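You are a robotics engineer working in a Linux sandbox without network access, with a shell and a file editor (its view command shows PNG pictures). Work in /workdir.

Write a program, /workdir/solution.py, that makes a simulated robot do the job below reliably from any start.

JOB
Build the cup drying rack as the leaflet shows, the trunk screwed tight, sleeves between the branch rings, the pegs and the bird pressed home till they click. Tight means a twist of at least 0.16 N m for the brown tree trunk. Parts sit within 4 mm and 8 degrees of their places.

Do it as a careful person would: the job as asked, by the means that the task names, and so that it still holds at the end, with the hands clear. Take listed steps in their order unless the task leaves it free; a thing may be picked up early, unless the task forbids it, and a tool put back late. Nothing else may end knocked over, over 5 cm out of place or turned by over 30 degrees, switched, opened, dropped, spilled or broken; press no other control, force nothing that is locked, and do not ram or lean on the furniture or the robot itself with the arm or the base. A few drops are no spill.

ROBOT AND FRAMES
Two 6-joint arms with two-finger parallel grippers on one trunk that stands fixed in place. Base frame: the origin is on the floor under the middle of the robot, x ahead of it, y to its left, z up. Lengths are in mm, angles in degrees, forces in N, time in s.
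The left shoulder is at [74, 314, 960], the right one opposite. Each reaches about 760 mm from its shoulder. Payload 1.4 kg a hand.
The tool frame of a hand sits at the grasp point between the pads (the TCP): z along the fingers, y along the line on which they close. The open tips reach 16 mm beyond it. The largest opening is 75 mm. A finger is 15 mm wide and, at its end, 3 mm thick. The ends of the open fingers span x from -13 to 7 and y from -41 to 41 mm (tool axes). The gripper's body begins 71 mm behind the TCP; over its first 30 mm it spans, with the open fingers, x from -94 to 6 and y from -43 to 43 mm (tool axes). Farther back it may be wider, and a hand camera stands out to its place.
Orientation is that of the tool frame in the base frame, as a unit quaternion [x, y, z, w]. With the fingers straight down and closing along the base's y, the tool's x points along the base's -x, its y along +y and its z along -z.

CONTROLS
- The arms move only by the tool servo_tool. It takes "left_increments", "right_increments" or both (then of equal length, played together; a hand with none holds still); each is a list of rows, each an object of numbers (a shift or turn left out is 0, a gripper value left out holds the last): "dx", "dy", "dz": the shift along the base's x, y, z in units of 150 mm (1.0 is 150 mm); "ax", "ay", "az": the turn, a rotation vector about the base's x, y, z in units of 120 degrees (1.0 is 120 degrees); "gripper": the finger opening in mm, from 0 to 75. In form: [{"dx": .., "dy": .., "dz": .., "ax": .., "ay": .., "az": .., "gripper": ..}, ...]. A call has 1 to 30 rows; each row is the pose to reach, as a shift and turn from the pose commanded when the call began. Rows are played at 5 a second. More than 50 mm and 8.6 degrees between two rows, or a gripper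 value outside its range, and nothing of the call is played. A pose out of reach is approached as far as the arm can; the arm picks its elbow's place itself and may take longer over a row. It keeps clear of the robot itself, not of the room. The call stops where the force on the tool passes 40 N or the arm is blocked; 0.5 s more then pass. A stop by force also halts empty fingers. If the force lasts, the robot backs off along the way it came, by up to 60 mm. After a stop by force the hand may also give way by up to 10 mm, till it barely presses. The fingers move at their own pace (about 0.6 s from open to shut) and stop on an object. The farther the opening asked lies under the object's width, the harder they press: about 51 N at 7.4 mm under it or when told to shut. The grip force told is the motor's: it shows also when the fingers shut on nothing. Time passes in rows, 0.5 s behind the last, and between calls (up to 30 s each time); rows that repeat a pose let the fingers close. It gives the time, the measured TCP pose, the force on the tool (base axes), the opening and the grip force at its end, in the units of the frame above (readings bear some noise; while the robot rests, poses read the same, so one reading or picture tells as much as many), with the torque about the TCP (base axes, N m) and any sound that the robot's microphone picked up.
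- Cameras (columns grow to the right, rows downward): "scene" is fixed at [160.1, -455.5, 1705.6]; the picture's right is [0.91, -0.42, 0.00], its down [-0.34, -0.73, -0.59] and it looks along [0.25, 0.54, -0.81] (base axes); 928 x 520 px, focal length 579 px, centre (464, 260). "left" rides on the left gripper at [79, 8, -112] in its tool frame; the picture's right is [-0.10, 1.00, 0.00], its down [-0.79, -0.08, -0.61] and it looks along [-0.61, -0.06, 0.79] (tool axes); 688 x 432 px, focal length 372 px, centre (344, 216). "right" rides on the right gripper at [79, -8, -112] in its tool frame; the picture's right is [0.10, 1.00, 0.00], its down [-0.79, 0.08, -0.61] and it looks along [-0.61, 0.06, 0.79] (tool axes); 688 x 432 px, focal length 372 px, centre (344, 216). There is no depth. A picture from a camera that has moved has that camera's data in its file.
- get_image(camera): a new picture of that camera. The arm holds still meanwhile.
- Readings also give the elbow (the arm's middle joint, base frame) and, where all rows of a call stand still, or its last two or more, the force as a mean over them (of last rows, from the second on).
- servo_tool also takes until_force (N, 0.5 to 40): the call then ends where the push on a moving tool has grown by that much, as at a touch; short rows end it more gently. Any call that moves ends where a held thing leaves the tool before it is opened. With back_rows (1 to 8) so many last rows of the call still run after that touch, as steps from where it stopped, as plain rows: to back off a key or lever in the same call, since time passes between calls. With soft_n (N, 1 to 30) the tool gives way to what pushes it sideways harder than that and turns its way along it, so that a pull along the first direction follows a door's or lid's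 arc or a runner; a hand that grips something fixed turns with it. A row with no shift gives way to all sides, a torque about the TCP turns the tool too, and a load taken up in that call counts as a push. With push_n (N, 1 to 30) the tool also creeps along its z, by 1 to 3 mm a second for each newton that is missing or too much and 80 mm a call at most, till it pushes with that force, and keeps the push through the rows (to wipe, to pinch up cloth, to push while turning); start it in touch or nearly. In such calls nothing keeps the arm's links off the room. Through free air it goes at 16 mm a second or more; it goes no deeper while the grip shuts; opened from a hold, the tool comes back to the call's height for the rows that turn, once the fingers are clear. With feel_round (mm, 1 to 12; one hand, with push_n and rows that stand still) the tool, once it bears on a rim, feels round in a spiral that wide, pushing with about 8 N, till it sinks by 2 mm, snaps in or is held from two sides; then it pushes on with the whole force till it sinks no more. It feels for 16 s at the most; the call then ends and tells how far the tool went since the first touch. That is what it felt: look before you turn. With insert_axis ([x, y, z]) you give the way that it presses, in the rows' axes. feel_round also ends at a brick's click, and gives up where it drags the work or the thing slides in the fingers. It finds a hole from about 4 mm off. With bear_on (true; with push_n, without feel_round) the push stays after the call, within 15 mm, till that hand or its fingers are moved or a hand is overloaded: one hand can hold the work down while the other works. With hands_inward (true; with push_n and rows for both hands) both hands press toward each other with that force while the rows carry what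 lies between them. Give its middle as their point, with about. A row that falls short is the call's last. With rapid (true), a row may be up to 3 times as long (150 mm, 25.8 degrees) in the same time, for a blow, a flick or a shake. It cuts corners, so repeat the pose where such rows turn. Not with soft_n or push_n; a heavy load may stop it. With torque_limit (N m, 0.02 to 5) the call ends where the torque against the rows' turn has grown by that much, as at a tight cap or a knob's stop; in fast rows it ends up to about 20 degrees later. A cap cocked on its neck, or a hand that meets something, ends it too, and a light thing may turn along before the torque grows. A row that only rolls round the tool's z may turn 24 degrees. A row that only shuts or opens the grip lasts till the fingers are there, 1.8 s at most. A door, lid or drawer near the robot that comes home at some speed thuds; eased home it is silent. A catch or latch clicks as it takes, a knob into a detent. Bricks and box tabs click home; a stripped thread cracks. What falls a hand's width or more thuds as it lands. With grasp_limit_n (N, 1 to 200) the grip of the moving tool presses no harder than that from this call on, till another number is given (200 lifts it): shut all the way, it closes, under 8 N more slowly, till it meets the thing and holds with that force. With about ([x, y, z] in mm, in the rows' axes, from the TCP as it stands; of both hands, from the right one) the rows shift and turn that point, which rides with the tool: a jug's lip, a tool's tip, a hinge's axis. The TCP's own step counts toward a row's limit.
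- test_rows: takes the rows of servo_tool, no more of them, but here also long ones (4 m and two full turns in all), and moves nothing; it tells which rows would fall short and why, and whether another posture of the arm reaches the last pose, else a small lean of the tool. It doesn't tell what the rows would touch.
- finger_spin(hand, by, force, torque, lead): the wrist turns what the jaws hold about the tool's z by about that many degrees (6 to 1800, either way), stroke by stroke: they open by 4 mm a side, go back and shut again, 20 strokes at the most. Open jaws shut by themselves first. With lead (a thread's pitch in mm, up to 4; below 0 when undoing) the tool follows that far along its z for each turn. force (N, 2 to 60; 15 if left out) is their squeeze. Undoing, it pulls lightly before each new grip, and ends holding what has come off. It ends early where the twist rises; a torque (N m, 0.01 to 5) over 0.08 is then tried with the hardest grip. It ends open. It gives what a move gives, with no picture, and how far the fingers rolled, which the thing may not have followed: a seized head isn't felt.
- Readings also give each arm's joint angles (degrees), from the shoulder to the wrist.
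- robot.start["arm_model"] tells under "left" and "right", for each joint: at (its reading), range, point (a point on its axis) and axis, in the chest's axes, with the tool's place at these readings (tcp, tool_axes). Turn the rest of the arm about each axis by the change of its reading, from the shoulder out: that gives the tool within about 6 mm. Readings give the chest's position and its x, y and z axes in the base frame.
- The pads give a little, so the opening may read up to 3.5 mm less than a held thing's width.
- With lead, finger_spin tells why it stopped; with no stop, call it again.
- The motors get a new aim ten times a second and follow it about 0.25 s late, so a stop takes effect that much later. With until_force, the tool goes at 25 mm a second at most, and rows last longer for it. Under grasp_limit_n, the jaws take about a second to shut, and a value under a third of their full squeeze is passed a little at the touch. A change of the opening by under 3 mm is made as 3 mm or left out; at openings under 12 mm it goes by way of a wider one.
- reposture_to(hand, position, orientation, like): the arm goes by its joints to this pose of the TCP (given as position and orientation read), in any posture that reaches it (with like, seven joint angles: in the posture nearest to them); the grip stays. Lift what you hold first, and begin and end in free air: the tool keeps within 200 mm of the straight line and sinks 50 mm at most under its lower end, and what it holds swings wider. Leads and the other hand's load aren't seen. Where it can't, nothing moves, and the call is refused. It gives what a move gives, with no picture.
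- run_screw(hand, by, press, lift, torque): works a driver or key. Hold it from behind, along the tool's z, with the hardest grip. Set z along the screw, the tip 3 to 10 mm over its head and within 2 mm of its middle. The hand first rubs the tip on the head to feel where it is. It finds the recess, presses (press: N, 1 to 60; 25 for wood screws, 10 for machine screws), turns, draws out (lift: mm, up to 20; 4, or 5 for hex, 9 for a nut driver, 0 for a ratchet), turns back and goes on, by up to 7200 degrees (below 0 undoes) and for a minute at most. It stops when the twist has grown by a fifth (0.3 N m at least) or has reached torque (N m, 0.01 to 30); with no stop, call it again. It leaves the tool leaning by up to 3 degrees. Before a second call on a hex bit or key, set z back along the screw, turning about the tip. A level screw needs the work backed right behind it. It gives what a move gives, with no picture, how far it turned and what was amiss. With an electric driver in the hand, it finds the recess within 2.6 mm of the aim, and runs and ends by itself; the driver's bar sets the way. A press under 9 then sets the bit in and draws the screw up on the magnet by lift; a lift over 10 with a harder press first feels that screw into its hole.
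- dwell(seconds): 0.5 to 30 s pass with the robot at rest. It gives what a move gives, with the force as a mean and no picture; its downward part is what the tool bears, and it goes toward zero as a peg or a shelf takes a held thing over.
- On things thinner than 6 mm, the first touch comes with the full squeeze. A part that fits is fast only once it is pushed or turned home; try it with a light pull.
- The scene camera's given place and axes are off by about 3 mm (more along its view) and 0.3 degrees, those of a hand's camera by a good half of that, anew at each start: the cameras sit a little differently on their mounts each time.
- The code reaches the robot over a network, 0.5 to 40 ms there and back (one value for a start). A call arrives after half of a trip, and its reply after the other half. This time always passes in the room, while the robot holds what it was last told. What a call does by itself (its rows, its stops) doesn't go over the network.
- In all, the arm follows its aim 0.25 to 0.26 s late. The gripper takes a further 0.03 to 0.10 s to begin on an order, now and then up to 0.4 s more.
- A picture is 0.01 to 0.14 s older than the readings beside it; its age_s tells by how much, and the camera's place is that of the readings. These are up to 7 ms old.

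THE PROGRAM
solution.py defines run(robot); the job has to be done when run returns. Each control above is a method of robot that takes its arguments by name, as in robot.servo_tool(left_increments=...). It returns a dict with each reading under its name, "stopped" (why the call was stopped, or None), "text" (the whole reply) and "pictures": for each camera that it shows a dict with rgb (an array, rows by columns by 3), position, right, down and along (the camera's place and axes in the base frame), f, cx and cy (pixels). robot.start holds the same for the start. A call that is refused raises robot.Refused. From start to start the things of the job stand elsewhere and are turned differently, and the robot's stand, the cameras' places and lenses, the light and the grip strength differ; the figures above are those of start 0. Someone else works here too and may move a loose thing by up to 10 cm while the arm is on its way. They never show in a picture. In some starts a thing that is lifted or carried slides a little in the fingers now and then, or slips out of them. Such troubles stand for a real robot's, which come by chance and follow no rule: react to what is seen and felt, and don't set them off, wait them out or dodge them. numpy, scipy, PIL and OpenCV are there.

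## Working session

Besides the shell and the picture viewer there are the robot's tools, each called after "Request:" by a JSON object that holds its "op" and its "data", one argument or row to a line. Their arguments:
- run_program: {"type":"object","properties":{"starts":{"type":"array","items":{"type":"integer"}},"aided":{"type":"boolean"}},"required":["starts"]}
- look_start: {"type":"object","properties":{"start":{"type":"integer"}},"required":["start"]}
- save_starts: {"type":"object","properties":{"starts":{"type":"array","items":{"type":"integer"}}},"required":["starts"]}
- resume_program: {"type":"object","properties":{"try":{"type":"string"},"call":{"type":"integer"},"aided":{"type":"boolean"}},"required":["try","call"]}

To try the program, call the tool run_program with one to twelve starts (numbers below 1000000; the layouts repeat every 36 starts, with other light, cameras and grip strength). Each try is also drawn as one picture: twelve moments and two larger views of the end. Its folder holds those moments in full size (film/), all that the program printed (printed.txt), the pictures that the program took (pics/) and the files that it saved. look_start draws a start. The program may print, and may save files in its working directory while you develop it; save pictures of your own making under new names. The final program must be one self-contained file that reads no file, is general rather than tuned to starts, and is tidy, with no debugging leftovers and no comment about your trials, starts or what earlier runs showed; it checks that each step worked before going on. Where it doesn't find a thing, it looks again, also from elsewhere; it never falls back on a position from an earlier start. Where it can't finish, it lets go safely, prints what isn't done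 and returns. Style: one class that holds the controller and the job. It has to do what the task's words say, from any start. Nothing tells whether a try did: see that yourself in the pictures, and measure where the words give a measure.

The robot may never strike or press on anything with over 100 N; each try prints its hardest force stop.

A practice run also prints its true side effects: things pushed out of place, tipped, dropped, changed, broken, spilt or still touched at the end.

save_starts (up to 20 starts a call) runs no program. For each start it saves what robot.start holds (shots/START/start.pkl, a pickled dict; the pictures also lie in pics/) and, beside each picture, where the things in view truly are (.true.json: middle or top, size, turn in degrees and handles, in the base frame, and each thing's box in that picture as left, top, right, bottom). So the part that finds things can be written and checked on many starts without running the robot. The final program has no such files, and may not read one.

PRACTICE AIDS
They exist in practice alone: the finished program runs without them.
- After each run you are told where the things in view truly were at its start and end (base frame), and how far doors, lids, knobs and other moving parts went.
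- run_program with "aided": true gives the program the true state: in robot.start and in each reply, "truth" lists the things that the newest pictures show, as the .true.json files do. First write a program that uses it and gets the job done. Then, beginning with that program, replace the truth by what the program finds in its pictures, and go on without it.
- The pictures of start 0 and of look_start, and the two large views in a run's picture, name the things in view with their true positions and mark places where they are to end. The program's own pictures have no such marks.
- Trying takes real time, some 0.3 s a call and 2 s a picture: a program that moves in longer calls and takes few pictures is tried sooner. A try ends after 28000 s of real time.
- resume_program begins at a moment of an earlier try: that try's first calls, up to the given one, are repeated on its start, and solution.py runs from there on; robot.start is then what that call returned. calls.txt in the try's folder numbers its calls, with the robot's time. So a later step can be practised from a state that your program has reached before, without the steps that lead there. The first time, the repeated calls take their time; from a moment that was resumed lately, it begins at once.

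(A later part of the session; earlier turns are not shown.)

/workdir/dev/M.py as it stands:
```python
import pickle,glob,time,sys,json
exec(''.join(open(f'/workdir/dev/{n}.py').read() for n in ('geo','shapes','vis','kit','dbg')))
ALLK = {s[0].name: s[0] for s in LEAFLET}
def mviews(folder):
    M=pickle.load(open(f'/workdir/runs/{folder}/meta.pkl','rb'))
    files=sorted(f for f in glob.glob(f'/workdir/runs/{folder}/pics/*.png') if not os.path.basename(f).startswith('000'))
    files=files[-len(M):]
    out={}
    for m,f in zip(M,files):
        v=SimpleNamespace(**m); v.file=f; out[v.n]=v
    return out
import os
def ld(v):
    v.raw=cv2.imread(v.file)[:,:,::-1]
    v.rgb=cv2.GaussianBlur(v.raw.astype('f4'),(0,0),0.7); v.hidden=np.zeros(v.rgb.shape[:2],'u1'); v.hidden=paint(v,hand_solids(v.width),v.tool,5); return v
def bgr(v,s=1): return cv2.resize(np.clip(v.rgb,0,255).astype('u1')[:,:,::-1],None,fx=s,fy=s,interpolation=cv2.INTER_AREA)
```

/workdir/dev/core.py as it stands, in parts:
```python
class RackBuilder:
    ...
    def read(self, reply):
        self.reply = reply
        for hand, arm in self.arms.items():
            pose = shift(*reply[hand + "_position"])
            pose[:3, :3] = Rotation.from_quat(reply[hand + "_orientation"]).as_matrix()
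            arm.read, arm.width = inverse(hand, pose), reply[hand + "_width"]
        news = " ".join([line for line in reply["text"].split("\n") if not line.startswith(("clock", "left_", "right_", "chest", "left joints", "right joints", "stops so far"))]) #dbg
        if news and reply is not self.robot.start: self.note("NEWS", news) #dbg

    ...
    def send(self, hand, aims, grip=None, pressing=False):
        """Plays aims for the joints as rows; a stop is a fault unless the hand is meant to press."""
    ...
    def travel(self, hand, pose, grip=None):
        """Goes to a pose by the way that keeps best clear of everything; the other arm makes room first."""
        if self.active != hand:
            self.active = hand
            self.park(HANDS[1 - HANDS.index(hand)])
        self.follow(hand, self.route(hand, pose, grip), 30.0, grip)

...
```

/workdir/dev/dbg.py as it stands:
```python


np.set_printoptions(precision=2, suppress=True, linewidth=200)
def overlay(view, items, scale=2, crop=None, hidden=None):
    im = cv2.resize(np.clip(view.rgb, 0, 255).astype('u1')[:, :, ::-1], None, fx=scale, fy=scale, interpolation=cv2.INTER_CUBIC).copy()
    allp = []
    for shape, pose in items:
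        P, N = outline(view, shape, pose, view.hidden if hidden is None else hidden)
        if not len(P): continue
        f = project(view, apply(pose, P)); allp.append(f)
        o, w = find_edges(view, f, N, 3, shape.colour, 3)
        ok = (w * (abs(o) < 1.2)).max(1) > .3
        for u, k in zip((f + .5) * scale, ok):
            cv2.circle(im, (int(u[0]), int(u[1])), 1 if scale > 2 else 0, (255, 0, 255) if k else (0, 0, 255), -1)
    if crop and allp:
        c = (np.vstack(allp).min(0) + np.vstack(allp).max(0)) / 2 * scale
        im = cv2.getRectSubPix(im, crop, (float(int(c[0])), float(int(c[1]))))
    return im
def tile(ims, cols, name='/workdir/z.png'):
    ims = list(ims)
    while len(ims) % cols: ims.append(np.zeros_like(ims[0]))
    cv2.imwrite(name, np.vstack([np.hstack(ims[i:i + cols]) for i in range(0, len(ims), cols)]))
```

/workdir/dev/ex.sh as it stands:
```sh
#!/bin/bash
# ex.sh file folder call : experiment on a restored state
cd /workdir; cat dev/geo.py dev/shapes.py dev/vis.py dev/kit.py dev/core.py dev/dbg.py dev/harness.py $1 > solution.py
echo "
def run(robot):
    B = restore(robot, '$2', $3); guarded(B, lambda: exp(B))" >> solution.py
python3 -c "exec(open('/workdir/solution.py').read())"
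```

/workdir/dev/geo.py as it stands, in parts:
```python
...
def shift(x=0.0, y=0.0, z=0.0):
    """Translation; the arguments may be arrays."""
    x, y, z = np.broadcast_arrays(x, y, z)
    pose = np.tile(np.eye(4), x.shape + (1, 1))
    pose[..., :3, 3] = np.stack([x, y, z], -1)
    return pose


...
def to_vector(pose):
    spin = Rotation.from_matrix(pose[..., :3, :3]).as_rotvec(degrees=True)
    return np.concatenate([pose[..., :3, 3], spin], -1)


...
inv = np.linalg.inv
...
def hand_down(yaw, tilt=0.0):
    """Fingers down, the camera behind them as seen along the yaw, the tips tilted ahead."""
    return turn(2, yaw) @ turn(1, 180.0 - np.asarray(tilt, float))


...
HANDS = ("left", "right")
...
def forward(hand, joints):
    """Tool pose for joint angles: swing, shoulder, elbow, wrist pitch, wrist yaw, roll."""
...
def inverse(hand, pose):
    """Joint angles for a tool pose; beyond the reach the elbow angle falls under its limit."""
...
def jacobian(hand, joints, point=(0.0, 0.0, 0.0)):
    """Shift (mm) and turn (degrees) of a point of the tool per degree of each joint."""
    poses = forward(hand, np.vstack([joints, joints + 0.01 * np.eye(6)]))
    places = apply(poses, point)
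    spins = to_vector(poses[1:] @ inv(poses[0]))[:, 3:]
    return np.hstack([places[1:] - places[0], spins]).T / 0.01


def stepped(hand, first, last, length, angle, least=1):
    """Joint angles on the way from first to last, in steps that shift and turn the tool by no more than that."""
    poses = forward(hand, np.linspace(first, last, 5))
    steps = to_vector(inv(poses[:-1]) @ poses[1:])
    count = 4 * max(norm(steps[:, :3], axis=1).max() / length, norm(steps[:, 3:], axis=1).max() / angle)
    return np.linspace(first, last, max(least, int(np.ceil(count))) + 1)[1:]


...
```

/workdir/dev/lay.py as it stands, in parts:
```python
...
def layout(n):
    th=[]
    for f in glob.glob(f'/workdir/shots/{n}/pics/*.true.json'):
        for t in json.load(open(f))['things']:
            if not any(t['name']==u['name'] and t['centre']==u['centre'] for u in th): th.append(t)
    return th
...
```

Request:
{"op": "resume_program", "data": {
  "try": "027_start16",
  "call": 260
}}

```text
start 16: the program ran to its end; ended at 645 s after 55 calls; force stops 0; side effects: none; picture: runs/030_start16/film.png
truly, at the start (base frame, mm): green rack base middle [416.0, -79.0, 763.0], turned -146.0 degrees; white plate hoop middle [351.0, 257.0, 784.0], turned -90.0 degrees; white plate hoop middle [350.0, 217.0, 784.0], turned -90.0 degrees; white plate hoop middle [350.0, 177.0, 784.0], turned -90.0 degrees; white plate hoop middle [350.0, 137.0, 784.0], turned -90.0 degrees; blue spoon holder middle [319.0, -300.0, 775.0], turned 90.0 degrees; large green branch ring middle [528.0, -326.0, 762.0], turned 171.0 degrees; brown trunk sleeve middle [366.0, -405.0, 759.0], turned 90.0 degrees; medium orange branch ring middle [412.0, -310.0, 762.0], turned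 90.0 degrees; brown trunk sleeve middle [366.0, -460.0, 759.0], turned 90.0 degrees; small pink branch ring middle [436.0, -430.0, 762.0], turned 90.0 degrees; short yellow peg middle [471.0, 272.0, 780.0], turned 90.0 degrees; short yellow peg middle [470.0, 222.0, 780.0], turned 90.0 degrees; short yellow peg middle [470.0, 172.0, 780.0], turned 90.0 degrees; short yellow peg middle [470.0, 122.0, 780.0], turned 90.0 degrees; tall teal peg middle [521.0, 272.0, 803.0], turned 90.0 degrees
truly, at the end (base frame, mm): green rack base middle [406.0, -79.0, 763.0], turned 35.0 degrees; white plate hoop middle [351.0, 259.0, 784.0], turned -90.0 degrees; white plate hoop middle [351.0, 219.0, 784.0], turned -90.0 degrees; white plate hoop middle [351.0, 179.0, 784.0], turned -90.0 degrees; white plate hoop middle [351.0, 139.0, 784.0], turned -90.0 degrees; blue spoon holder middle [319.0, -300.0, 775.0], turned 90.0 degrees; large green branch ring middle [528.0, -326.0, 762.0], turned 171.0 degrees; brown trunk sleeve middle [366.0, -405.0, 759.0], turned 90.0 degrees; medium orange branch ring middle [412.0, -310.0, 762.0], turned 90.0 degrees; brown trunk sleeve middle [366.0, -460.0, 759.0], turned 90.0 degrees; small pink branch ring middle [436.0, -430.0, 762.0], turned 90.0 degrees; short yellow peg middle [475.0, -55.0, 784.0], turned 50.0 degrees; short yellow peg middle [452.0, -22.0, 785.0], turned 30.0 degrees; short yellow peg middle [429.0, 10.0, 784.0], turned 63.0 degrees; short yellow peg middle [498.0, -88.0, 784.0], turned 71.0 degrees; tall teal peg middle [521.0, 275.0, 803.0], turned 90.0 degrees
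seated 5 calls 315 real 31
```

```bash
cd /workdir; cat runs/030_start16/log.txt
```

```text
 261 joints [-33.9  53.7  48.5  42.3   3.   -0.7] lag [0.32 1.84 0.84 1.19 0.8  0.57] fine [0.35 1.45 0.7  1.47 0.82 0.7 ]
 283 stair 3 [(0.8, -0.08), (1.1, 0.35), (1.4, 0.37), (1.7, 1.18), (2.0, 1.38), (2.3, 1.39), (2.6, 1.83), (2.9, 2.06), (3.2, 2.32), (1.0, 2.45), (0.7, 2.16), (0.4, 2.18), (0.1, 2.24), (-0.2, 1.31), (-0.5, 1.1), (-0.8, 1.04), (-1.1, 0.59), (-1.4, -0.28), (-1.7, -0.3), (-2.0, -0.25), (-2.3, -0.66)] [ 0.04  0.07 -0.9  -0.66 -0.05  0.04]
 291 old [0.53, 0.35, 0.76, 0.78, 0.8, 0.09, 0.09, 0.06] [ 0.05  0.22 -6.82  3.97 -0.02  0.  ]
 299 deep [-0.42, 0.01, 0.49, 0.85, 1.57, 0.72, -0.44, 0.29] [  0.06   0.79 -11.45   3.57   0.05  -0.07]
 307 deep ramp [1.53, 1.92, 0.93, 0.56, 0.17, 1.47, 0.64, 1.08] [  0.15   4.47 -11.47   8.81   0.11   0.05]
 315 deep step [1.8, -1.37, 1.92, 0.72, 1.02, 1.23, 2.63, -0.55] [-0.06  1.69  4.65  7.9  -0.13  0.15]
```

```bash
cd /workdir; cat > dev/f1.py <<'EOF'

def exp(B):
    h='left'; arm=B.arms[h]
    B.travel(h, shift(530,-50,900)@hand_down(-39,35))
    def show(t): B.note(t,'lead',(arm.aim-arm.read).round(2),'moved',(arm.read-r0).round(2), np.array(B.reply['left_joint angles'])[[0,1,3,4,5,6]]-arm.read.round(1), B.reply['clock'])
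    r0=arm.read.copy(); show('start'); a0=arm.read.copy()
    B.send(h,[arm.aim]*3); show('hold')
    B.send(h,[a0]*3); show('aim=read')
    B.send(h,[a0]*3); show('hold')
    e=np.eye(6)[3]
    for k in range(6):
        t=a0; B.send(h,[t-2*e,t-2*e,t+.55*e,t+.9*e,t+1.25*e]); show('nudge')
        if k%3==0: B.send(h,[arm.aim]*2); show('  hold')
    for k in range(4):
        t=a0; B.send(h,[t-3.2*e,t-3.2*e,t+.55*e,t+.9*e,t+1.25*e]); show('deep')
    for k in range(4):
        t=a0; B.send(h,[t-1*e,t-2*e,t-2.5*e,t-2.5*e,t-1*e,t,t+.5*e,t+.75*e,t+1*e,t+1.25*e]); show('slow')
    for j in (1,2):
        for d in (1,2,3,0,-1,-2,-3,0):
            B.send(h,[a0+d*np.eye(6)[j]]*2); show('j%d %d'%(j,d))
EOF
dev/ex.sh dev/f1.py 027_start16 260
```

```text
(no output)
```

Request:
{"op": "resume_program", "data": {
  "try": "027_start16",
  "call": 260
}}

```text
start 16: the program ran to its end; ended at 623 s after 36 calls; force stops 0; side effects: none; picture: runs/031_start16/film.png
truly, at the start (base frame, mm): green rack base middle [416.0, -79.0, 763.0], turned -146.0 degrees; white plate hoop middle [351.0, 257.0, 784.0], turned -90.0 degrees; white plate hoop middle [350.0, 217.0, 784.0], turned -90.0 degrees; white plate hoop middle [350.0, 177.0, 784.0], turned -90.0 degrees; white plate hoop middle [350.0, 137.0, 784.0], turned -90.0 degrees; blue spoon holder middle [319.0, -300.0, 775.0], turned 90.0 degrees; large green branch ring middle [528.0, -326.0, 762.0], turned 171.0 degrees; brown trunk sleeve middle [366.0, -405.0, 759.0], turned 90.0 degrees; medium orange branch ring middle [412.0, -310.0, 762.0], turned 90.0 degrees; brown trunk sleeve middle [366.0, -460.0, 759.0], turned 90.0 degrees; small pink branch ring middle [436.0, -430.0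, 762.0], turned 90.0 degrees; short yellow peg middle [471.0, 272.0, 780.0], turned 90.0 degrees; short yellow peg middle [470.0, 222.0, 780.0], turned 90.0 degrees; short yellow peg middle [470.0, 172.0, 780.0], turned 90.0 degrees; short yellow peg middle [470.0, 122.0, 780.0], turned 90.0 degrees; tall teal peg middle [521.0, 272.0, 803.0], turned 90.0 degrees
truly, at the end (base frame, mm): green rack base middle [406.0, -79.0, 763.0], turned 35.0 degrees; white plate hoop middle [351.0, 259.0, 784.0], turned -90.0 degrees; white plate hoop middle [351.0, 219.0, 784.0], turned -90.0 degrees; white plate hoop middle [351.0, 179.0, 784.0], turned -90.0 degrees; white plate hoop middle [351.0, 139.0, 784.0], turned -90.0 degrees; blue spoon holder middle [319.0, -300.0, 775.0], turned 90.0 degrees; large green branch ring middle [528.0, -326.0, 762.0], turned 171.0 degrees; brown trunk sleeve middle [366.0, -405.0, 759.0], turned 90.0 degrees; medium orange branch ring middle [412.0, -310.0, 762.0], turned 90.0 degrees; brown trunk sleeve middle [366.0, -460.0, 759.0], turned 90.0 degrees; small pink branch ring middle [436.0, -430.0, 762.0], turned 90.0 degrees; short yellow peg middle [475.0, -55.0, 784.0], turned 50.0 degrees; short yellow peg middle [452.0, -22.0, 785.0], turned 30.0 degrees; short yellow peg middle [429.0, 10.0, 784.0], turned 63.0 degrees; short yellow peg middle [498.0, -88.0, 784.0], turned 71.0 degrees; tall teal peg middle [521.0, 275.0, 803.0], turned 90.0 degrees
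seated 5 calls 296 real 20
```

```bash
cd /workdir; cat runs/031_start16/log.txt
```

```text
 261 start lead [ 0.32  1.91 -1.11 -0.5   0.9   0.17] moved [0. 0. 0. 0. 0. 0.] [67.8  0.1 -0.2  0.2 84.4  1.4] 576.6
 262 hold lead [ 0.29  1.87 -1.01 -0.56  0.88  0.15] moved [ 0.02  0.04 -0.1   0.06  0.01  0.02] [67.8  0.  -0.1  0.1 84.4  1.4] 577.7
 263 aim=read lead [-0.02 -0.15  0.87 -0.48  0.07  0.04] moved [ 0.02  0.15 -0.87  0.48 -0.07 -0.04] [67.8 -0.2  0.3 -0.3 84.6  1.4] 578.9
 264 hold lead [-0.04 -0.02  0.63 -0.23 -0.04 -0.06] moved [ 0.04  0.02 -0.63  0.23  0.04  0.06] [67.8  0.   0.   0.  84.5  1.3] 580.0
 265 nudge lead [-0.02 -0.16  1.28  0.36  0.05 -0.06] moved [ 0.02  0.16 -1.28  0.89 -0.05  0.06] [67.8 -0.2  0.4 -0.2 84.6  1.3] 581.6
 266   hold lead [-0.02  0.01  0.96  0.52  0.04 -0.07] moved [ 0.02 -0.01 -0.96  0.73 -0.04  0.07] [67.8  0.  -0.1  0.  84.6  1.3] 582.5
 267 nudge lead [ 0.04 -0.09  1.15  0.54  0.14  0.09] moved [-0.04  0.09 -1.15  0.71 -0.14 -0.09] [68.  -0.1  0.2 -0.1 84.7  1.5] 584.1
 268 nudge lead [0.05 0.23 0.53 1.13 0.1  0.08] moved [-0.05 -0.23 -0.53  0.12 -0.1  -0.08] [68.   0.2 -0.4  0.3 84.6  1.5] 585.6
 269 nudge lead [-0.02  0.21  0.57  1.11  0.06  0.02] moved [ 0.02 -0.21 -0.57  0.14 -0.06 -0.02] [67.8  0.2 -0.4  0.2 84.6  1.4] 587.1
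 270   hold lead [-0.01  0.22  0.55  1.12  0.07  0.03] moved [ 0.01 -0.22 -0.55  0.13 -0.07 -0.03] [67.8  0.2 -0.4  0.2 84.6  1.4] 588.1
 271 nudge lead [-0.02  0.09  0.85  1.06  0.12  0.12] moved [ 0.02 -0.09 -0.85  0.19 -0.12 -0.12] [67.8  0.1 -0.3  0.1 84.7  1.5] 589.6
 272 nudge lead [ 0.01  0.01  0.99  0.73  0.02 -0.02] moved [-0.01 -0.01 -0.99  0.52 -0.02  0.02] [68.   0.1 -0.1  0.2 84.6  1.4] 591.2
 273 deep lead [-0.01  0.04  0.89  1.16  0.13  0.01] moved [ 0.01 -0.04 -0.89  0.09 -0.13 -0.01] [67.8  0.  -0.2  0.2 84.8  1.4] 592.7
 274 deep lead [0.01 0.08 0.81 1.2  0.14 0.03] moved [-0.01 -0.08 -0.81  0.05 -0.14 -0.03] [68.   0.1 -0.3  0.3 84.8  1.4] 594.3
 275 deep lead [0.08 0.04 1.01 1.41 0.17 0.06] moved [-0.08 -0.04 -1.01 -0.16 -0.17 -0.06] [68.   0.  -0.1  0.  84.8  1.4] 595.8
 276 deep lead [-0.05  0.07  0.9   1.5   0.09 -0.04] moved [ 0.05 -0.07 -0.9  -0.25 -0.09  0.04] [67.8  0.1 -0.2  0.2 84.7  1.3] 597.4
 277 slow lead [ 0.06 -0.15  1.42  0.45  0.19  0.1 ] moved [-0.06  0.15 -1.42  0.8  -0.19 -0.1 ] [68.  -0.1  0.3 -0.2 84.8  1.5] 599.9
 278 slow lead [ 0.06 -0.08  1.24  1.19  0.09 -0.04] moved [-0.06  0.08 -1.24  0.06 -0.09  0.04] [68.  -0.1  0.1 -0.1 84.7  1.3] 602.5
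 279 slow lead [ 0.05 -0.04  1.19  0.94  0.17  0.07] moved [-0.05  0.04 -1.19  0.31 -0.17 -0.07] [68.  -0.1  0.1 -0.1 84.8  1.4] 605.0
 280 slow lead [ 0.03 -0.11  1.33  0.6   0.2   0.06] moved [-0.03  0.11 -1.33  0.65 -0.2  -0.06] [68.   0.   0.1 -0.2 84.8  1.4] 607.6
 281 j1 1 lead [ 0.04  0.82  1.34 -0.59  0.21  0.07] moved [-0.04  0.18 -1.34  0.59 -0.21 -0.07] [68.  -0.1  0.1 -0.1 84.9  1.4] 608.5
 282 j1 2 lead [ 0.03  0.8   1.33 -0.53  0.14  0.01] moved [-0.03  1.2  -1.33  0.53 -0.14 -0.01] [68.  -0.1  0.1 -0.1 84.8  1.4] 609.5
 283 j1 3 lead [ 0.05  0.94  1.56 -0.51  0.07 -0.04] moved [-0.05  2.06 -1.56  0.51 -0.07  0.04] [68.  -0.1  0.   0.  84.7  1.3] 610.4
 284 j1 0 lead [-0.08 -1.79  1.33 -0.28  0.02  0.08] moved [ 0.08  1.79 -1.33  0.28 -0.02 -0.08] [67.8  0.1 -0.2  0.2 84.6  1.5] 611.3
 285 j1 -1 lead [-0.03 -2.41  1.51 -0.5   0.14  0.07] moved [ 0.03  1.41 -1.51  0.5  -0.14 -0.07] [67.8  0.   0.1  0.  84.7  1.4] 612.3
 286 j1 -2 lead [-0.02 -3.19  1.32 -0.39  0.07  0.1 ] moved [ 0.02  1.19 -1.32  0.39 -0.07 -0.1 ] [67.8  0.1 -0.2  0.1 84.6  1.5] 613.2
 287 j1 -3 lead [-0.04 -3.65  2.24 -0.36  0.13  0.08] moved [ 0.04  0.65 -2.24  0.36 -0.13 -0.08] [67.8  0.  -0.2  0.2 84.7  1.5] 614.3
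 288 j1 0 lead [-0.1  -0.22  2.11 -0.29  0.08  0.01] moved [ 0.1   0.22 -2.11  0.29 -0.08 -0.01] [67.7  0.2 -0.3  0.3 84.6  1.4] 615.2
 289 j2 1 lead [ 0.03 -0.38  3.47 -0.63  0.19 -0.02] moved [-0.03  0.38 -2.47  0.63 -0.19  0.02] [68.   0.   0.1 -0.1 84.8  1.4] 616.2
 290 j2 2 lead [-0.02 -0.32  2.95 -0.55  0.16  0.05] moved [ 0.02  0.32 -0.95  0.55 -0.16 -0.05] [67.8  0.  -0.1  0.  84.7  1.4] 617.1
 291 j2 3 lead [-0.04 -0.32  2.5  -0.45  0.1   0.01] moved [ 0.04  0.32  0.5   0.45 -0.1  -0.01] [67.8  0.   0.   0.  84.7  1.4] 618.1
 292 j2 0 lead [ 0.11 -0.26  1.26 -0.37  0.1   0.02] moved [-0.11  0.26 -1.26  0.37 -0.1  -0.02] [68.2  0.  -0.2  0.1 84.6  1.4] 619.1
 293 j2 -1 lead [ 0.11 -0.43  0.64 -0.64  0.25  0.12] moved [-0.11  0.43 -1.64  0.64 -0.25 -0.12] [68.1 -0.1  0.1 -0.2 84.9  1.5] 620.0
 294 j2 -2 lead [ 0.05 -0.26  0.81 -0.41  0.03 -0.  ] moved [-0.05  0.26 -2.81  0.41 -0.03  0.  ] [68.   0.1 -0.2  0.2 84.6  1.4] 621.0
 295 j2 -3 lead [ 0.1  -0.45  1.03 -0.69  0.17  0.06] moved [-0.1   0.45 -4.03  0.69 -0.17 -0.06] [68.  -0.1  0.1 -0.1 84.8  1.4] 622.0
 296 j2 0 lead [ 0.1  -0.42  2.45 -0.66  0.06 -0.03] moved [-0.1   0.42 -2.45  0.66 -0.06  0.03] [68.1  0.   0.1 -0.1 84.7  1.4] 622.9
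```

```bash
cd /workdir; python3 - <<'EOF'
exec(open('/workdir/dev/M.py').read())
D=[];C=[]
for f in sorted(glob.glob('shots/*/start.pkl')):
    s=pickle.load(open(f,'rb'))
    C.append([*s['chest position'], s['chest axes'][0][1]*57.3, s['chest axes'][0][2]*57.3])
    for h in HANDS:
        j=np.array(s[h+'_joint angles'])[[0,1,3,4,5,6]]*(-1,1,1,1,-1,-1)+(0,0,0,0,90,0)
        pose=shift(*s[h+'_position']); pose[:3,:3]=Rotation.from_quat(s[h+'_orientation']).as_matrix()
        F=forward(h,j); D.append([*(pose[:3,3]-F[:3,3]),*to_vector(pose@inv(F))[3:], *(inverse(h,pose)-j)])
D=np.array(D);C=np.array(C); print(len(D)); print(D[::2].mean(0),D[1::2].mean(0),D[::2].std(0),D[1::2].std(0),C.mean(0),C.std(0),sep='\n'); print([k for k in s])
EOF
```

```text
72
[-0.02  0.02 -0.01 -0.01 -0.    0.    0.01  0.   -0.    0.01  0.01  0.01]
[ -0.03 384.79  -0.06   1.2    0.02   1.65  66.65   0.03  -0.02   0.01  -0.43  65.  ]
[0.21 0.17 0.16 0.06 0.06 0.06 0.05 0.05 0.06 0.05 0.06 0.06]
[  0.25 230.62   0.25   1.28   0.05   1.21  41.71   0.06   0.09   0.07   1.6   40.58]
[  0.01  -0.02 960.     0.01   0.  ]
[0.1  0.11 0.08 0.01 0.  ]
['stopped', 'text', 'clock', 'left_position', 'left_orientation', 'left_ft_force', 'left_moment', 'left_width', 'left_grasp_force', 'left_joint angles', 'left_elbow', 'right_position', 'right_orientation', 'right_ft_force', 'right_moment', 'right_width', 'right_grasp_force', 'right_joint angles', 'right_elbow', 'chest position', 'chest axes', 'pictures', 'arm_model']
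```

```bash
cd /workdir; python3 - <<'EOF'
exec(open('/workdir/dev/M.py').read())
D=[]
for f in sorted(glob.glob('shots/*/start.pkl')):
    s=pickle.load(open(f,'rb'))
    h='right'
    j=np.array(s[h+'_joint angles'])[[0,1,3,4,5,6]]-(0,0,0,0,90,0)
    pose=shift(*s[h+'_position']); pose[:3,:3]=Rotation.from_quat(s[h+'_orientation']).as_matrix()
    F=forward(h,j); D.append([*(pose[:3,3]-F[:3,3]),*to_vector(pose@inv(F))[3:], *(inverse(h,pose)-j)])
D=np.array(D); print(D.mean(0),D.std(0),sep='\n')
EOF
cat > dev/ed.py <<'EOF'
class Ed:
    def __init__(s,f): s.f='/workdir/dev/'+f; s.s=open(s.f).read()
    def rep(s,a,b,n=1):
        assert s.s.count(a)==n,(s.s.count(a),a); s.s=s.s.replace(a,b)
    def span(s,a,b,new):
        assert s.s.count(a)==1,(s.s.count(a),a)
        i=s.s.index(a); j=s.s.index(b,i+1) if b else len(s.s); s.s=s.s[:i]+new+s.s[j:]
    def save(s): open(s.f,'w').write(s.s)
EOF
python3 - <<'EOF'
exec(open('/workdir/dev/ed.py').read())
e=Ed('geo.py')
e.rep('''def stepped(''','''def measured(hand, reply):
    """The joint angles that agree best with a reply's joint readings and its tool pose."""
    side = -1 if hand == "left" else 1
    joints = (np.delete(reply[hand + "_joint angles"], 2) - (0, 0, 0, 0, 90, 0)) * (side, 1, 1, 1, side, side)
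    pose, guess = shift(*reply[hand + "_position"]), forward(hand, joints)
    pose[:3, :3] = Rotation.from_quat(reply[hand + "_orientation"]).as_matrix()
    weights = np.array([0.4, 0.4, 0.4, 0.6, 0.6, 0.6])
    slopes = jacobian(hand, joints) * weights[:, None]
    error = np.append(pose[:3, 3] - guess[:3, 3], to_vector(pose @ inv(guess))[3:]) * weights
    return joints + np.linalg.solve(slopes.T @ slopes + np.eye(6), slopes.T @ error)


def stepped(''')
e.save()
e=Ed('core.py')
e.rep('''            pose = shift(*reply[hand + "_position"])
            pose[:3, :3] = Rotation.from_quat(reply[hand + "_orientation"]).as_matrix()
            arm.read, arm.width = inverse(hand, pose), reply[hand + "_width"]''','''            arm.read, arm.width = measured(hand, reply), reply[hand + "_width"]''')
e.save()
EOF
cat > dev/f1.py <<'EOF'

def exp(B):
    h='left'; arm=B.arms[h]; rng=np.random.default_rng(0)
    for pose in (shift(530,-50,900)@hand_down(-39,35), shift(440,60,930)@hand_down(-35,15)):
      B.travel(h, pose)
      B.send(h,[arm.read]*3); a0=arm.aim.copy(); r0=arm.read.copy(); e=np.array([0,0,0,1,1,0.]); L=np.array([0,0,0,1.1,.85,0])
      for name,prof in (('old',[-2,-2,-.7+1.1,-.35+1.1,1.1]),('step',[-2.2,-2.2,1.1,1.1]),('step3',[-3.2,-3.2,1.1,1.1]),('fast ramp',[-3.2,-3.2,-1.8,-.35,1.1,1.1]),('dither',[-2.2,2.2,-1.9,1.9,-1.6,1.6,-1.3,1.3,-1,1,0])):
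        out=[]
        for k in range(7):
            t=a0+e*rng.uniform(-.7,.7,6)
            B.send(h,[t+p*e for p in prof]); out.append((arm.read-t)[3:5])
        out=np.array(out); B.note(name,out.mean(0),out.std(0),out[:,0],(arm.read-r0).round(2)[:3])
EOF
dev/ex.sh dev/f1.py 027_start16 260
```

```text
[-0.03  0.06 -0.06 -0.    0.02  0.03  0.01  0.03 -0.02  0.01 -0.01 -0.02]
[0.25 0.2  0.25 0.06 0.05 0.07 0.04 0.06 0.09 0.07 0.06 0.05]
```

Request:
{"op": "resume_program", "data": {
  "try": "027_start16",
  "call": 260
}}

```text
start 16: the program ran to its end; ended at 704 s after 74 calls; force stops 0; side effects: none; picture: runs/032_start16/film.png
truly, at the start (base frame, mm): green rack base middle [416.0, -79.0, 763.0], turned -146.0 degrees; white plate hoop middle [351.0, 257.0, 784.0], turned -90.0 degrees; white plate hoop middle [350.0, 217.0, 784.0], turned -90.0 degrees; white plate hoop middle [350.0, 177.0, 784.0], turned -90.0 degrees; white plate hoop middle [350.0, 137.0, 784.0], turned -90.0 degrees; blue spoon holder middle [319.0, -300.0, 775.0], turned 90.0 degrees; large green branch ring middle [528.0, -326.0, 762.0], turned 171.0 degrees; brown trunk sleeve middle [366.0, -405.0, 759.0], turned 90.0 degrees; medium orange branch ring middle [412.0, -310.0, 762.0], turned 90.0 degrees; brown trunk sleeve middle [366.0, -460.0, 759.0], turned 90.0 degrees; small pink branch ring middle [436.0, -430.0, 762.0], turned 90.0 degrees; short yellow peg middle [471.0, 272.0, 780.0], turned 90.0 degrees; short yellow peg middle [470.0, 222.0, 780.0], turned 90.0 degrees; short yellow peg middle [470.0, 172.0, 780.0], turned 90.0 degrees; short yellow peg middle [470.0, 122.0, 780.0], turned 90.0 degrees; tall teal peg middle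 [521.0, 272.0, 803.0], turned 90.0 degrees
truly, at the end (base frame, mm): green rack base middle [406.0, -79.0, 763.0], turned 35.0 degrees; white plate hoop middle [351.0, 259.0, 784.0], turned -90.0 degrees; white plate hoop middle [351.0, 219.0, 784.0], turned -90.0 degrees; white plate hoop middle [351.0, 179.0, 784.0], turned -90.0 degrees; white plate hoop middle [351.0, 139.0, 784.0], turned -90.0 degrees; blue spoon holder middle [319.0, -300.0, 775.0], turned 90.0 degrees; large green branch ring middle [528.0, -326.0, 762.0], turned 171.0 degrees; brown trunk sleeve middle [366.0, -405.0, 759.0], turned 90.0 degrees; medium orange branch ring middle [412.0, -310.0, 762.0], turned 90.0 degrees; brown trunk sleeve middle [366.0, -460.0, 759.0], turned 90.0 degrees; small pink branch ring middle [436.0, -430.0, 762.0], turned 90.0 degrees; short yellow peg middle [475.0, -55.0, 784.0], turned 50.0 degrees; short yellow peg middle [452.0, -22.0, 785.0], turned 30.0 degrees; short yellow peg middle [429.0, 10.0, 784.0], turned 63.0 degrees; short yellow peg middle [498.0, -88.0, 784.0], turned 71.0 degrees; tall teal peg middle [521.0, 275.0, 803.0], turned 90.0 degrees
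seated 5 calls 334 real 53
```

```bash
cd /workdir; cat runs/032_start16/log.txt
```

```text
 269 old [0.51 0.01] [0.27 0.19] [1.08 0.39 0.42 0.53 0.24 0.69 0.25] [ 0.07  0.05 -1.25]
 276 step [0.12 0.11] [0.2  0.16] [-0.12  0.28  0.11  0.29  0.42 -0.13  0.  ] [ 0.08  0.07 -0.68]
 283 step3 [0.62 0.03] [0.59 0.07] [ 0.09  1.25  0.97  0.73 -0.23  0.13  1.43] [ 0.03  0.15 -1.77]
 290 fast ramp [0.34 0.07] [0.49 0.1 ] [ 0.4   0.6  -0.46  0.61  1.11  0.34 -0.22] [ 0.07  0.12 -1.39]
 297 dither [ 0.62 -0.01] [0.29 0.22] [0.13 0.25 0.6  0.87 0.81 0.77 0.91] [ 0.05  0.18 -0.87]
 306 old [0.51 0.01] [0.19 0.14] [0.3  0.89 0.41 0.54 0.33 0.43 0.67] [-0.11 -0.01 -0.67]
 313 step [0.63 0.01] [0.17 0.13] [0.83 0.56 0.93 0.63 0.47 0.42 0.6 ] [ 0.04  0.   -0.8 ]
 320 step3 [0.41 0.01] [0.2  0.09] [0.22 0.21 0.31 0.65 0.3  0.77 0.4 ] [ 0.09  0.04 -0.86]
 327 fast ramp [0.51 0.02] [0.21 0.14] [0.75 0.59 0.57 0.64 0.19 0.66 0.2 ] [ 0.01 -0.   -1.  ]
 334 dither [ 0.55 -0.12] [0.3  0.23] [0.99 0.54 0.07 0.78 0.19 0.58 0.67] [ 0.01  0.1  -1.49]
```

```bash
cd /workdir; cat > dev/f1.py <<'EOF'

def exp(B):
    h='left'; arm=B.arms[h]; rng=np.random.default_rng(0)
    for pose in (shift(530,-50,900)@hand_down(-39,35),):
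      B.travel(h, pose)
      B.send(h,[arm.read]*3); a0=arm.aim.copy(); e=np.array([0,0,0,1,1,0.]); B.send(h,[a0+.5*e]*2); r0=arm.read.copy(); t=.5
      for st,n,rows in ((.15,12,1),(.4,6,2),(-.3,12,2),(.3,12,3)):
        out=[]
        for k in range(n):
            t+=st; B.send(h,[a0+t*e]*rows); out.append([t,*(arm.read-r0)[1:5]])
        B.note(st,'\n',np.array(out).T)
EOF
dev/ex.sh dev/f1.py 027_start16 260
```

```text
(no output)
```

Request:
{"op": "resume_program", "data": {
  "try": "027_start16",
  "call": 260
}}

```text
start 16: the program ran to its end; ended at 619 s after 45 calls; force stops 0; side effects: none; picture: runs/033_start16/film.png
truly, at the start (base frame, mm): green rack base middle [416.0, -79.0, 763.0], turned -146.0 degrees; white plate hoop middle [351.0, 257.0, 784.0], turned -90.0 degrees; white plate hoop middle [350.0, 217.0, 784.0], turned -90.0 degrees; white plate hoop middle [350.0, 177.0, 784.0], turned -90.0 degrees; white plate hoop middle [350.0, 137.0, 784.0], turned -90.0 degrees; blue spoon holder middle [319.0, -300.0, 775.0], turned 90.0 degrees; large green branch ring middle [528.0, -326.0, 762.0], turned 171.0 degrees; brown trunk sleeve middle [366.0, -405.0, 759.0], turned 90.0 degrees; medium orange branch ring middle [412.0, -310.0, 762.0], turned 90.0 degrees; brown trunk sleeve middle [366.0, -460.0, 759.0], turned 90.0 degrees; small pink branch ring middle [436.0, -430.0, 762.0], turned 90.0 degrees; short yellow peg middle [471.0, 272.0, 780.0], turned 90.0 degrees; short yellow peg middle [470.0, 222.0, 780.0], turned 90.0 degrees; short yellow peg middle [470.0, 172.0, 780.0], turned 90.0 degrees; short yellow peg middle [470.0, 122.0, 780.0], turned 90.0 degrees; tall teal peg middle [521.0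, 272.0, 803.0], turned 90.0 degrees
truly, at the end (base frame, mm): green rack base middle [406.0, -79.0, 763.0], turned 35.0 degrees; white plate hoop middle [351.0, 259.0, 784.0], turned -90.0 degrees; white plate hoop middle [351.0, 219.0, 784.0], turned -90.0 degrees; white plate hoop middle [351.0, 179.0, 784.0], turned -90.0 degrees; white plate hoop middle [351.0, 139.0, 784.0], turned -90.0 degrees; blue spoon holder middle [319.0, -300.0, 775.0], turned 90.0 degrees; large green branch ring middle [528.0, -326.0, 762.0], turned 171.0 degrees; brown trunk sleeve middle [366.0, -405.0, 759.0], turned 90.0 degrees; medium orange branch ring middle [412.0, -310.0, 762.0], turned 90.0 degrees; brown trunk sleeve middle [366.0, -460.0, 759.0], turned 90.0 degrees; small pink branch ring middle [436.0, -430.0, 762.0], turned 90.0 degrees; short yellow peg middle [475.0, -55.0, 784.0], turned 50.0 degrees; short yellow peg middle [452.0, -22.0, 785.0], turned 30.0 degrees; short yellow peg middle [429.0, 10.0, 784.0], turned 63.0 degrees; short yellow peg middle [498.0, -88.0, 784.0], turned 71.0 degrees; tall teal peg middle [521.0, 275.0, 803.0], turned 90.0 degrees
seated 5 calls 305 real 19
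```

```bash
cd /workdir; cat runs/033_start16/log.txt
```

```text
 275 0.15 
 [[ 0.65  0.8   0.95  1.1   1.25  1.4   1.55  1.7   1.85  2.    2.15  2.3 ]
 [-0.    0.02  0.01  0.08  0.04  0.05  0.07  0.05  0.06  0.06  0.05  0.08]
 [-0.01 -0.97 -0.96 -1.03 -0.98 -1.02 -1.05 -1.05 -1.07 -1.07 -1.07 -1.1 ]
 [-0.01  0.32  0.33  0.62  0.69  0.95  1.03  1.04  1.09  1.11  1.11  1.61]
 [ 0.    0.03  0.1   0.1   0.1   0.39  0.49  0.5   0.92  1.01  1.01  1.4 ]]
 281 0.4 
 [[ 2.7   3.1   3.5   3.9   4.3   4.7 ]
 [ 0.07  0.04  0.08  0.11  0.1   0.13]
 [-1.07 -1.06 -1.07 -1.14 -1.12 -1.16]
 [ 1.94  2.03  2.65  3.36  3.48  4.23]
 [ 1.8   1.81  2.6   3.09  3.51  3.49]]
 293 -0.3 
 [[ 4.4   4.1   3.8   3.5   3.2   2.9   2.6   2.3   2.    1.7   1.4   1.1 ]
 [ 0.13  0.13  0.15  0.13  0.13  0.18  0.14  0.11  0.18  0.14  0.13  0.14]
 [-1.17 -1.25 -1.26 -1.27 -1.24 -1.57 -1.74 -1.69 -1.78 -1.75 -1.72 -1.73]
 [ 4.22  4.24  4.22  4.22  4.16  4.19  4.14  4.1   4.13  3.83  3.26  3.25]
 [ 3.49  3.48  3.5   3.37  3.38  3.28  3.28  3.21  3.01  2.82  2.11  2.1 ]]
 305 0.3 
 [[ 1.4   1.7   2.    2.3   2.6   2.9   3.2   3.5   3.8   4.1   4.4   4.7 ]
 [ 0.13  0.14  0.17  0.15  0.15  0.14  0.14  0.17  0.16  0.2   0.17  0.16]
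 [-1.73 -1.73 -1.76 -1.73 -1.71 -1.64 -1.63 -1.66 -1.58 -1.66 -1.58 -1.23]
 [ 3.25  3.25  3.26  3.25  3.26  3.24  3.26  3.32  3.28  3.54  3.49  3.74]
 [ 2.11  2.18  2.31  2.31  2.31  2.41  2.39  2.42  2.82  2.9   3.28  3.82]]
```

```bash
cd /workdir; cat dev/lay.py; python3 - <<'EOF'
import json
t=json.load(open('/workdir/shots/16/pics/000_scene.true.json'))
print(type(t), (t if isinstance(t,list) else t[list(t)[0]])[:1] if 0 else '')
L=t if isinstance(t,list) else t['things']
for x in L: print({k:v for k,v in x.items() if k!='box'})
EOF
```

```text
import json,glob,numpy as np
def layout(n):
    th=[]
    for f in glob.glob(f'/workdir/shots/{n}/pics/*.true.json'):
        for t in json.load(open(f))['things']:
            if not any(t['name']==u['name'] and t['centre']==u['centre'] for u in th): th.append(t)
    return th
if __name__=='__main__':
  for n in range(36):
    th=layout(n); g=lambda s:[t for t in th if s in t['name']]
    f=lambda s:' '.join('%d,%d/%d'%(*t['centre'][:2],t['yaw']) for t in g(s)[:1]) or '-'
    hp=g('hoop'); 
    print(n,'base',f('base'),'| hoops',len(hp),np.mean([t['centre'][:2] for t in hp],0).round() if hp else '',hp[0]['yaw'] if hp else '','| holder',f('holder'),'| bird',f('bird'),'| trunk',f('tree'),'| green',f('green branch'))
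<class 'dict'> 
{'name': 'green rack base', 'centre': [416.0, -79.0, 763.0], 'size': [266.0, 176.0, 36.0], 'yaw': -146.0, 'tilt': 0, 'foot_top_z': [745.0, 781.0]}
{'name': 'white plate hoop', 'centre': [351.0, 257.0, 784.0], 'size': [12.0, 77.0, 71.0], 'yaw': -90.0, 'tilt': 0, 'foot_top_z': [749.0, 820.0]}
{'name': 'white plate hoop', 'centre': [350.0, 217.0, 784.0], 'size': [12.0, 77.0, 71.0], 'yaw': -90.0, 'tilt': 0, 'foot_top_z': [749.0, 820.0]}
{'name': 'white plate hoop', 'centre': [350.0, 177.0, 784.0], 'size': [12.0, 77.0, 71.0], 'yaw': -90.0, 'tilt': 0, 'foot_top_z': [749.0, 820.0]}
{'name': 'white plate hoop', 'centre': [350.0, 137.0, 784.0], 'size': [12.0, 77.0, 71.0], 'yaw': -90.0, 'tilt': 0, 'foot_top_z': [749.0, 820.0]}
{'name': 'blue spoon holder', 'centre': [319.0, -300.0, 775.0], 'size': [40.0, 40.0, 52.0], 'yaw': 90.0, 'tilt': 0, 'foot_top_z': [749.0, 801.0]}
{'name': 'large green branch ring', 'centre': [528.0, -326.0, 762.0], 'size': [74.0, 74.0, 26.0], 'yaw': 171.0, 'tilt': 0, 'foot_top_z': [749.0, 775.0]}
{'name': 'brown trunk sleeve', 'centre': [366.0, -405.0, 759.0], 'size': [22.0, 22.0, 20.0], 'yaw': 90.0, 'tilt': 0, 'foot_top_z': [749.0, 769.0]}
{'name': 'medium orange branch ring', 'centre': [412.0, -310.0, 762.0], 'size': [63.0, 63.0, 26.0], 'yaw': 90.0, 'tilt': 0, 'foot_top_z': [749.0, 775.0]}
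{'name': 'brown trunk sleeve', 'centre': [366.0, -460.0, 759.0], 'size': [22.0, 22.0, 20.0], 'yaw': 90.0, 'tilt': 0, 'foot_top_z': [749.0, 769.0]}
{'name': 'small pink branch ring', 'centre': [436.0, -430.0, 762.0], 'size': [52.0, 52.0, 25.0], 'yaw': 90.0, 'tilt': 0, 'foot_top_z': [749.0, 774.0]}
{'name': 'short yellow peg', 'centre': [471.0, 272.0, 780.0], 'size': [15.0, 15.0, 61.0], 'yaw': 90.0, 'tilt': 0, 'foot_top_z': [750.0, 811.0]}
{'name': 'short yellow peg', 'centre': [470.0, 222.0, 780.0], 'size': [15.0, 15.0, 61.0], 'yaw': 90.0, 'tilt': 0, 'foot_top_z': [750.0, 811.0]}
{'name': 'short yellow peg', 'centre': [470.0, 172.0, 780.0], 'size': [15.0, 15.0, 61.0], 'yaw': 90.0, 'tilt': 0, 'foot_top_z': [750.0, 811.0]}
{'name': 'short yellow peg', 'centre': [470.0, 122.0, 780.0], 'size': [15.0, 15.0, 61.0], 'yaw': 90.0, 'tilt': 0, 'foot_top_z': [750.0, 811.0]}
{'name': 'tall teal peg', 'centre': [521.0, 272.0, 803.0], 'size': [15.0, 15.0, 106.0], 'yaw': 90.0, 'tilt': 0, 'foot_top_z': [750.0, 856.0]}
```

```bash
cd /workdir; python3 - <<'EOF'
exec(open('/workdir/dev/lay.py').read().split("if __name__")[0])
for n in range(36):
    th=layout(n); g=lambda s:np.array([t['centre'][:2] for t in th if s in t['name']]).reshape(-1,2)
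    L=np.vstack([g('hoop'),g('peg')]); R=np.vstack([g('holder'),g('ring'),g('sleeve'),g('bird'),g('tree')])
    print(n,'base',g('base')[0].astype(int),'L x %d..%d y %d..%d'%(L[:,0].min(),L[:,0].max(),L[:,1].min(),L[:,1].max()),'R x %d..%d y %d..%d'%(R[:,0].min(),R[:,0].max(),R[:,1].min(),R[:,1].max()),'mid %d'%((L[:,1].min()+R[:,1].max())/2), 'trunk',g('tree').astype(int).tolist())
EOF
```

```text
0 base [470  69] L x 398..569 y 271..421 R x 379..574 y -304..-145 mid 63 trunk []
1 base [507 -27] L x 398..577 y 183..329 R x 352..546 y -398..-236 mid -26 trunk []
2 base [440 -49] L x 406..576 y 125..275 R x 342..537 y -444..-283 mid -79 trunk []
3 base [520  72] L x 456..626 y 275..425 R x 407..602 y -312..-132 mid 71 trunk []
4 base [360   2] L x 292..480 y 185..336 R x 278..469 y -380..-214 mid -14 trunk []
5 base [364  64] L x 288..457 y 267..417 R x 281..475 y -292..-131 mid 68 trunk []
6 base [418  62] L x 347..517 y 265..415 R x 305..499 y -314..-149 mid 58 trunk []
7 base [409  72] L x 363..533 y 279..430 R x 323..515 y -301..-121 mid 79 trunk []
8 base [488  10] L x 390..565 y 222..372 R x 344..539 y -335..-188 mid 17 trunk []
9 base [390 125] L x 328..500 y 320..470 R x 300..494 y -240..-79 mid 120 trunk []
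10 base [365  46] L x 297..469 y 225..375 R x 253..463 y -378..-207 mid 9 trunk []
11 base [490  31] L x 456..626 y 225..375 R x 432..626 y -348..-187 mid 19 trunk []
12 base [524  59] L x 438..614 y 272..421 R x 422..618 y -313..-156 mid 58 trunk []
13 base [518  23] L x 462..633 y 218..368 R x 395..590 y -350..-190 mid 14 trunk []
14 base [459 124] L x 406..576 y 325..475 R x 367..562 y -257..-96 mid 114 trunk []
15 base [417 123] L x 388..559 y 330..480 R x 366..561 y -255..-95 mid 117 trunk []
16 base [416 -79] L x 350..521 y 122..272 R x 319..528 y -460..-300 mid -89 trunk []
17 base [532  14] L x 444..633 y 238..390 R x 411..615 y -366..-197 mid 20 trunk []
18 base [459  77] L x 397..584 y 287..437 R x 357..551 y -298..-136 mid 75 trunk []
19 base [520  53] L x 458..633 y 286..435 R x 425..619 y -297..-135 mid 75 trunk []
20 base [424   4] L x 329..505 y 225..375 R x 316..509 y -340..-177 mid 24 trunk []
21 base [520  39] L x 456..626 y 275..425 R x 399..609 y -311..-143 mid 66 trunk []
22 base [515  90] L x 456..626 y 275..425 R x 401..596 y -283..-111 mid 82 trunk []
23 base [415 -17] L x 356..526 y 175..325 R x 308..502 y -377..-216 mid -20 trunk []
24 base [447 -28] L x 351..521 y 175..325 R x 325..520 y -386..-242 mid -33 trunk []
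25 base [443 -37] L x 384..553 y 171..322 R x 349..544 y -392..-219 mid -24 trunk []
26 base [365  25] L x 290..461 y 223..373 R x 259..454 y -350..-181 mid 21 trunk []
27 base [400  26] L x 342..527 y 234..383 R x 314..508 y -350..-180 mid 27 trunk []
28 base [403 115] L x 398..575 y 332..482 R x 366..561 y -255..-95 mid 118 trunk []
29 base [366  93] L x 306..476 y 275..425 R x 260..456 y -270..-112 mid 81 trunk []
30 base [437   6] L x 344..513 y 214..366 R x 316..521 y -355..-195 mid 9 trunk []
31 base [437  54] L x 337..516 y 274..424 R x 329..523 y -280..-119 mid 77 trunk []
32 base [475  97] L x 406..576 y 325..475 R x 345..540 y -239..-79 mid 123 trunk []
33 base [317 -76] L x 306..476 y 125..275 R x 271..467 y -461..-303 mid -89 trunk []
34 base [355 -25] L x 291..467 y 178..328 R x 271..466 y -408..-250 mid -36 trunk []
35 base [369  56] L x 354..539 y 285..434 R x 316..511 y -305..-145 mid 70 trunk []
```

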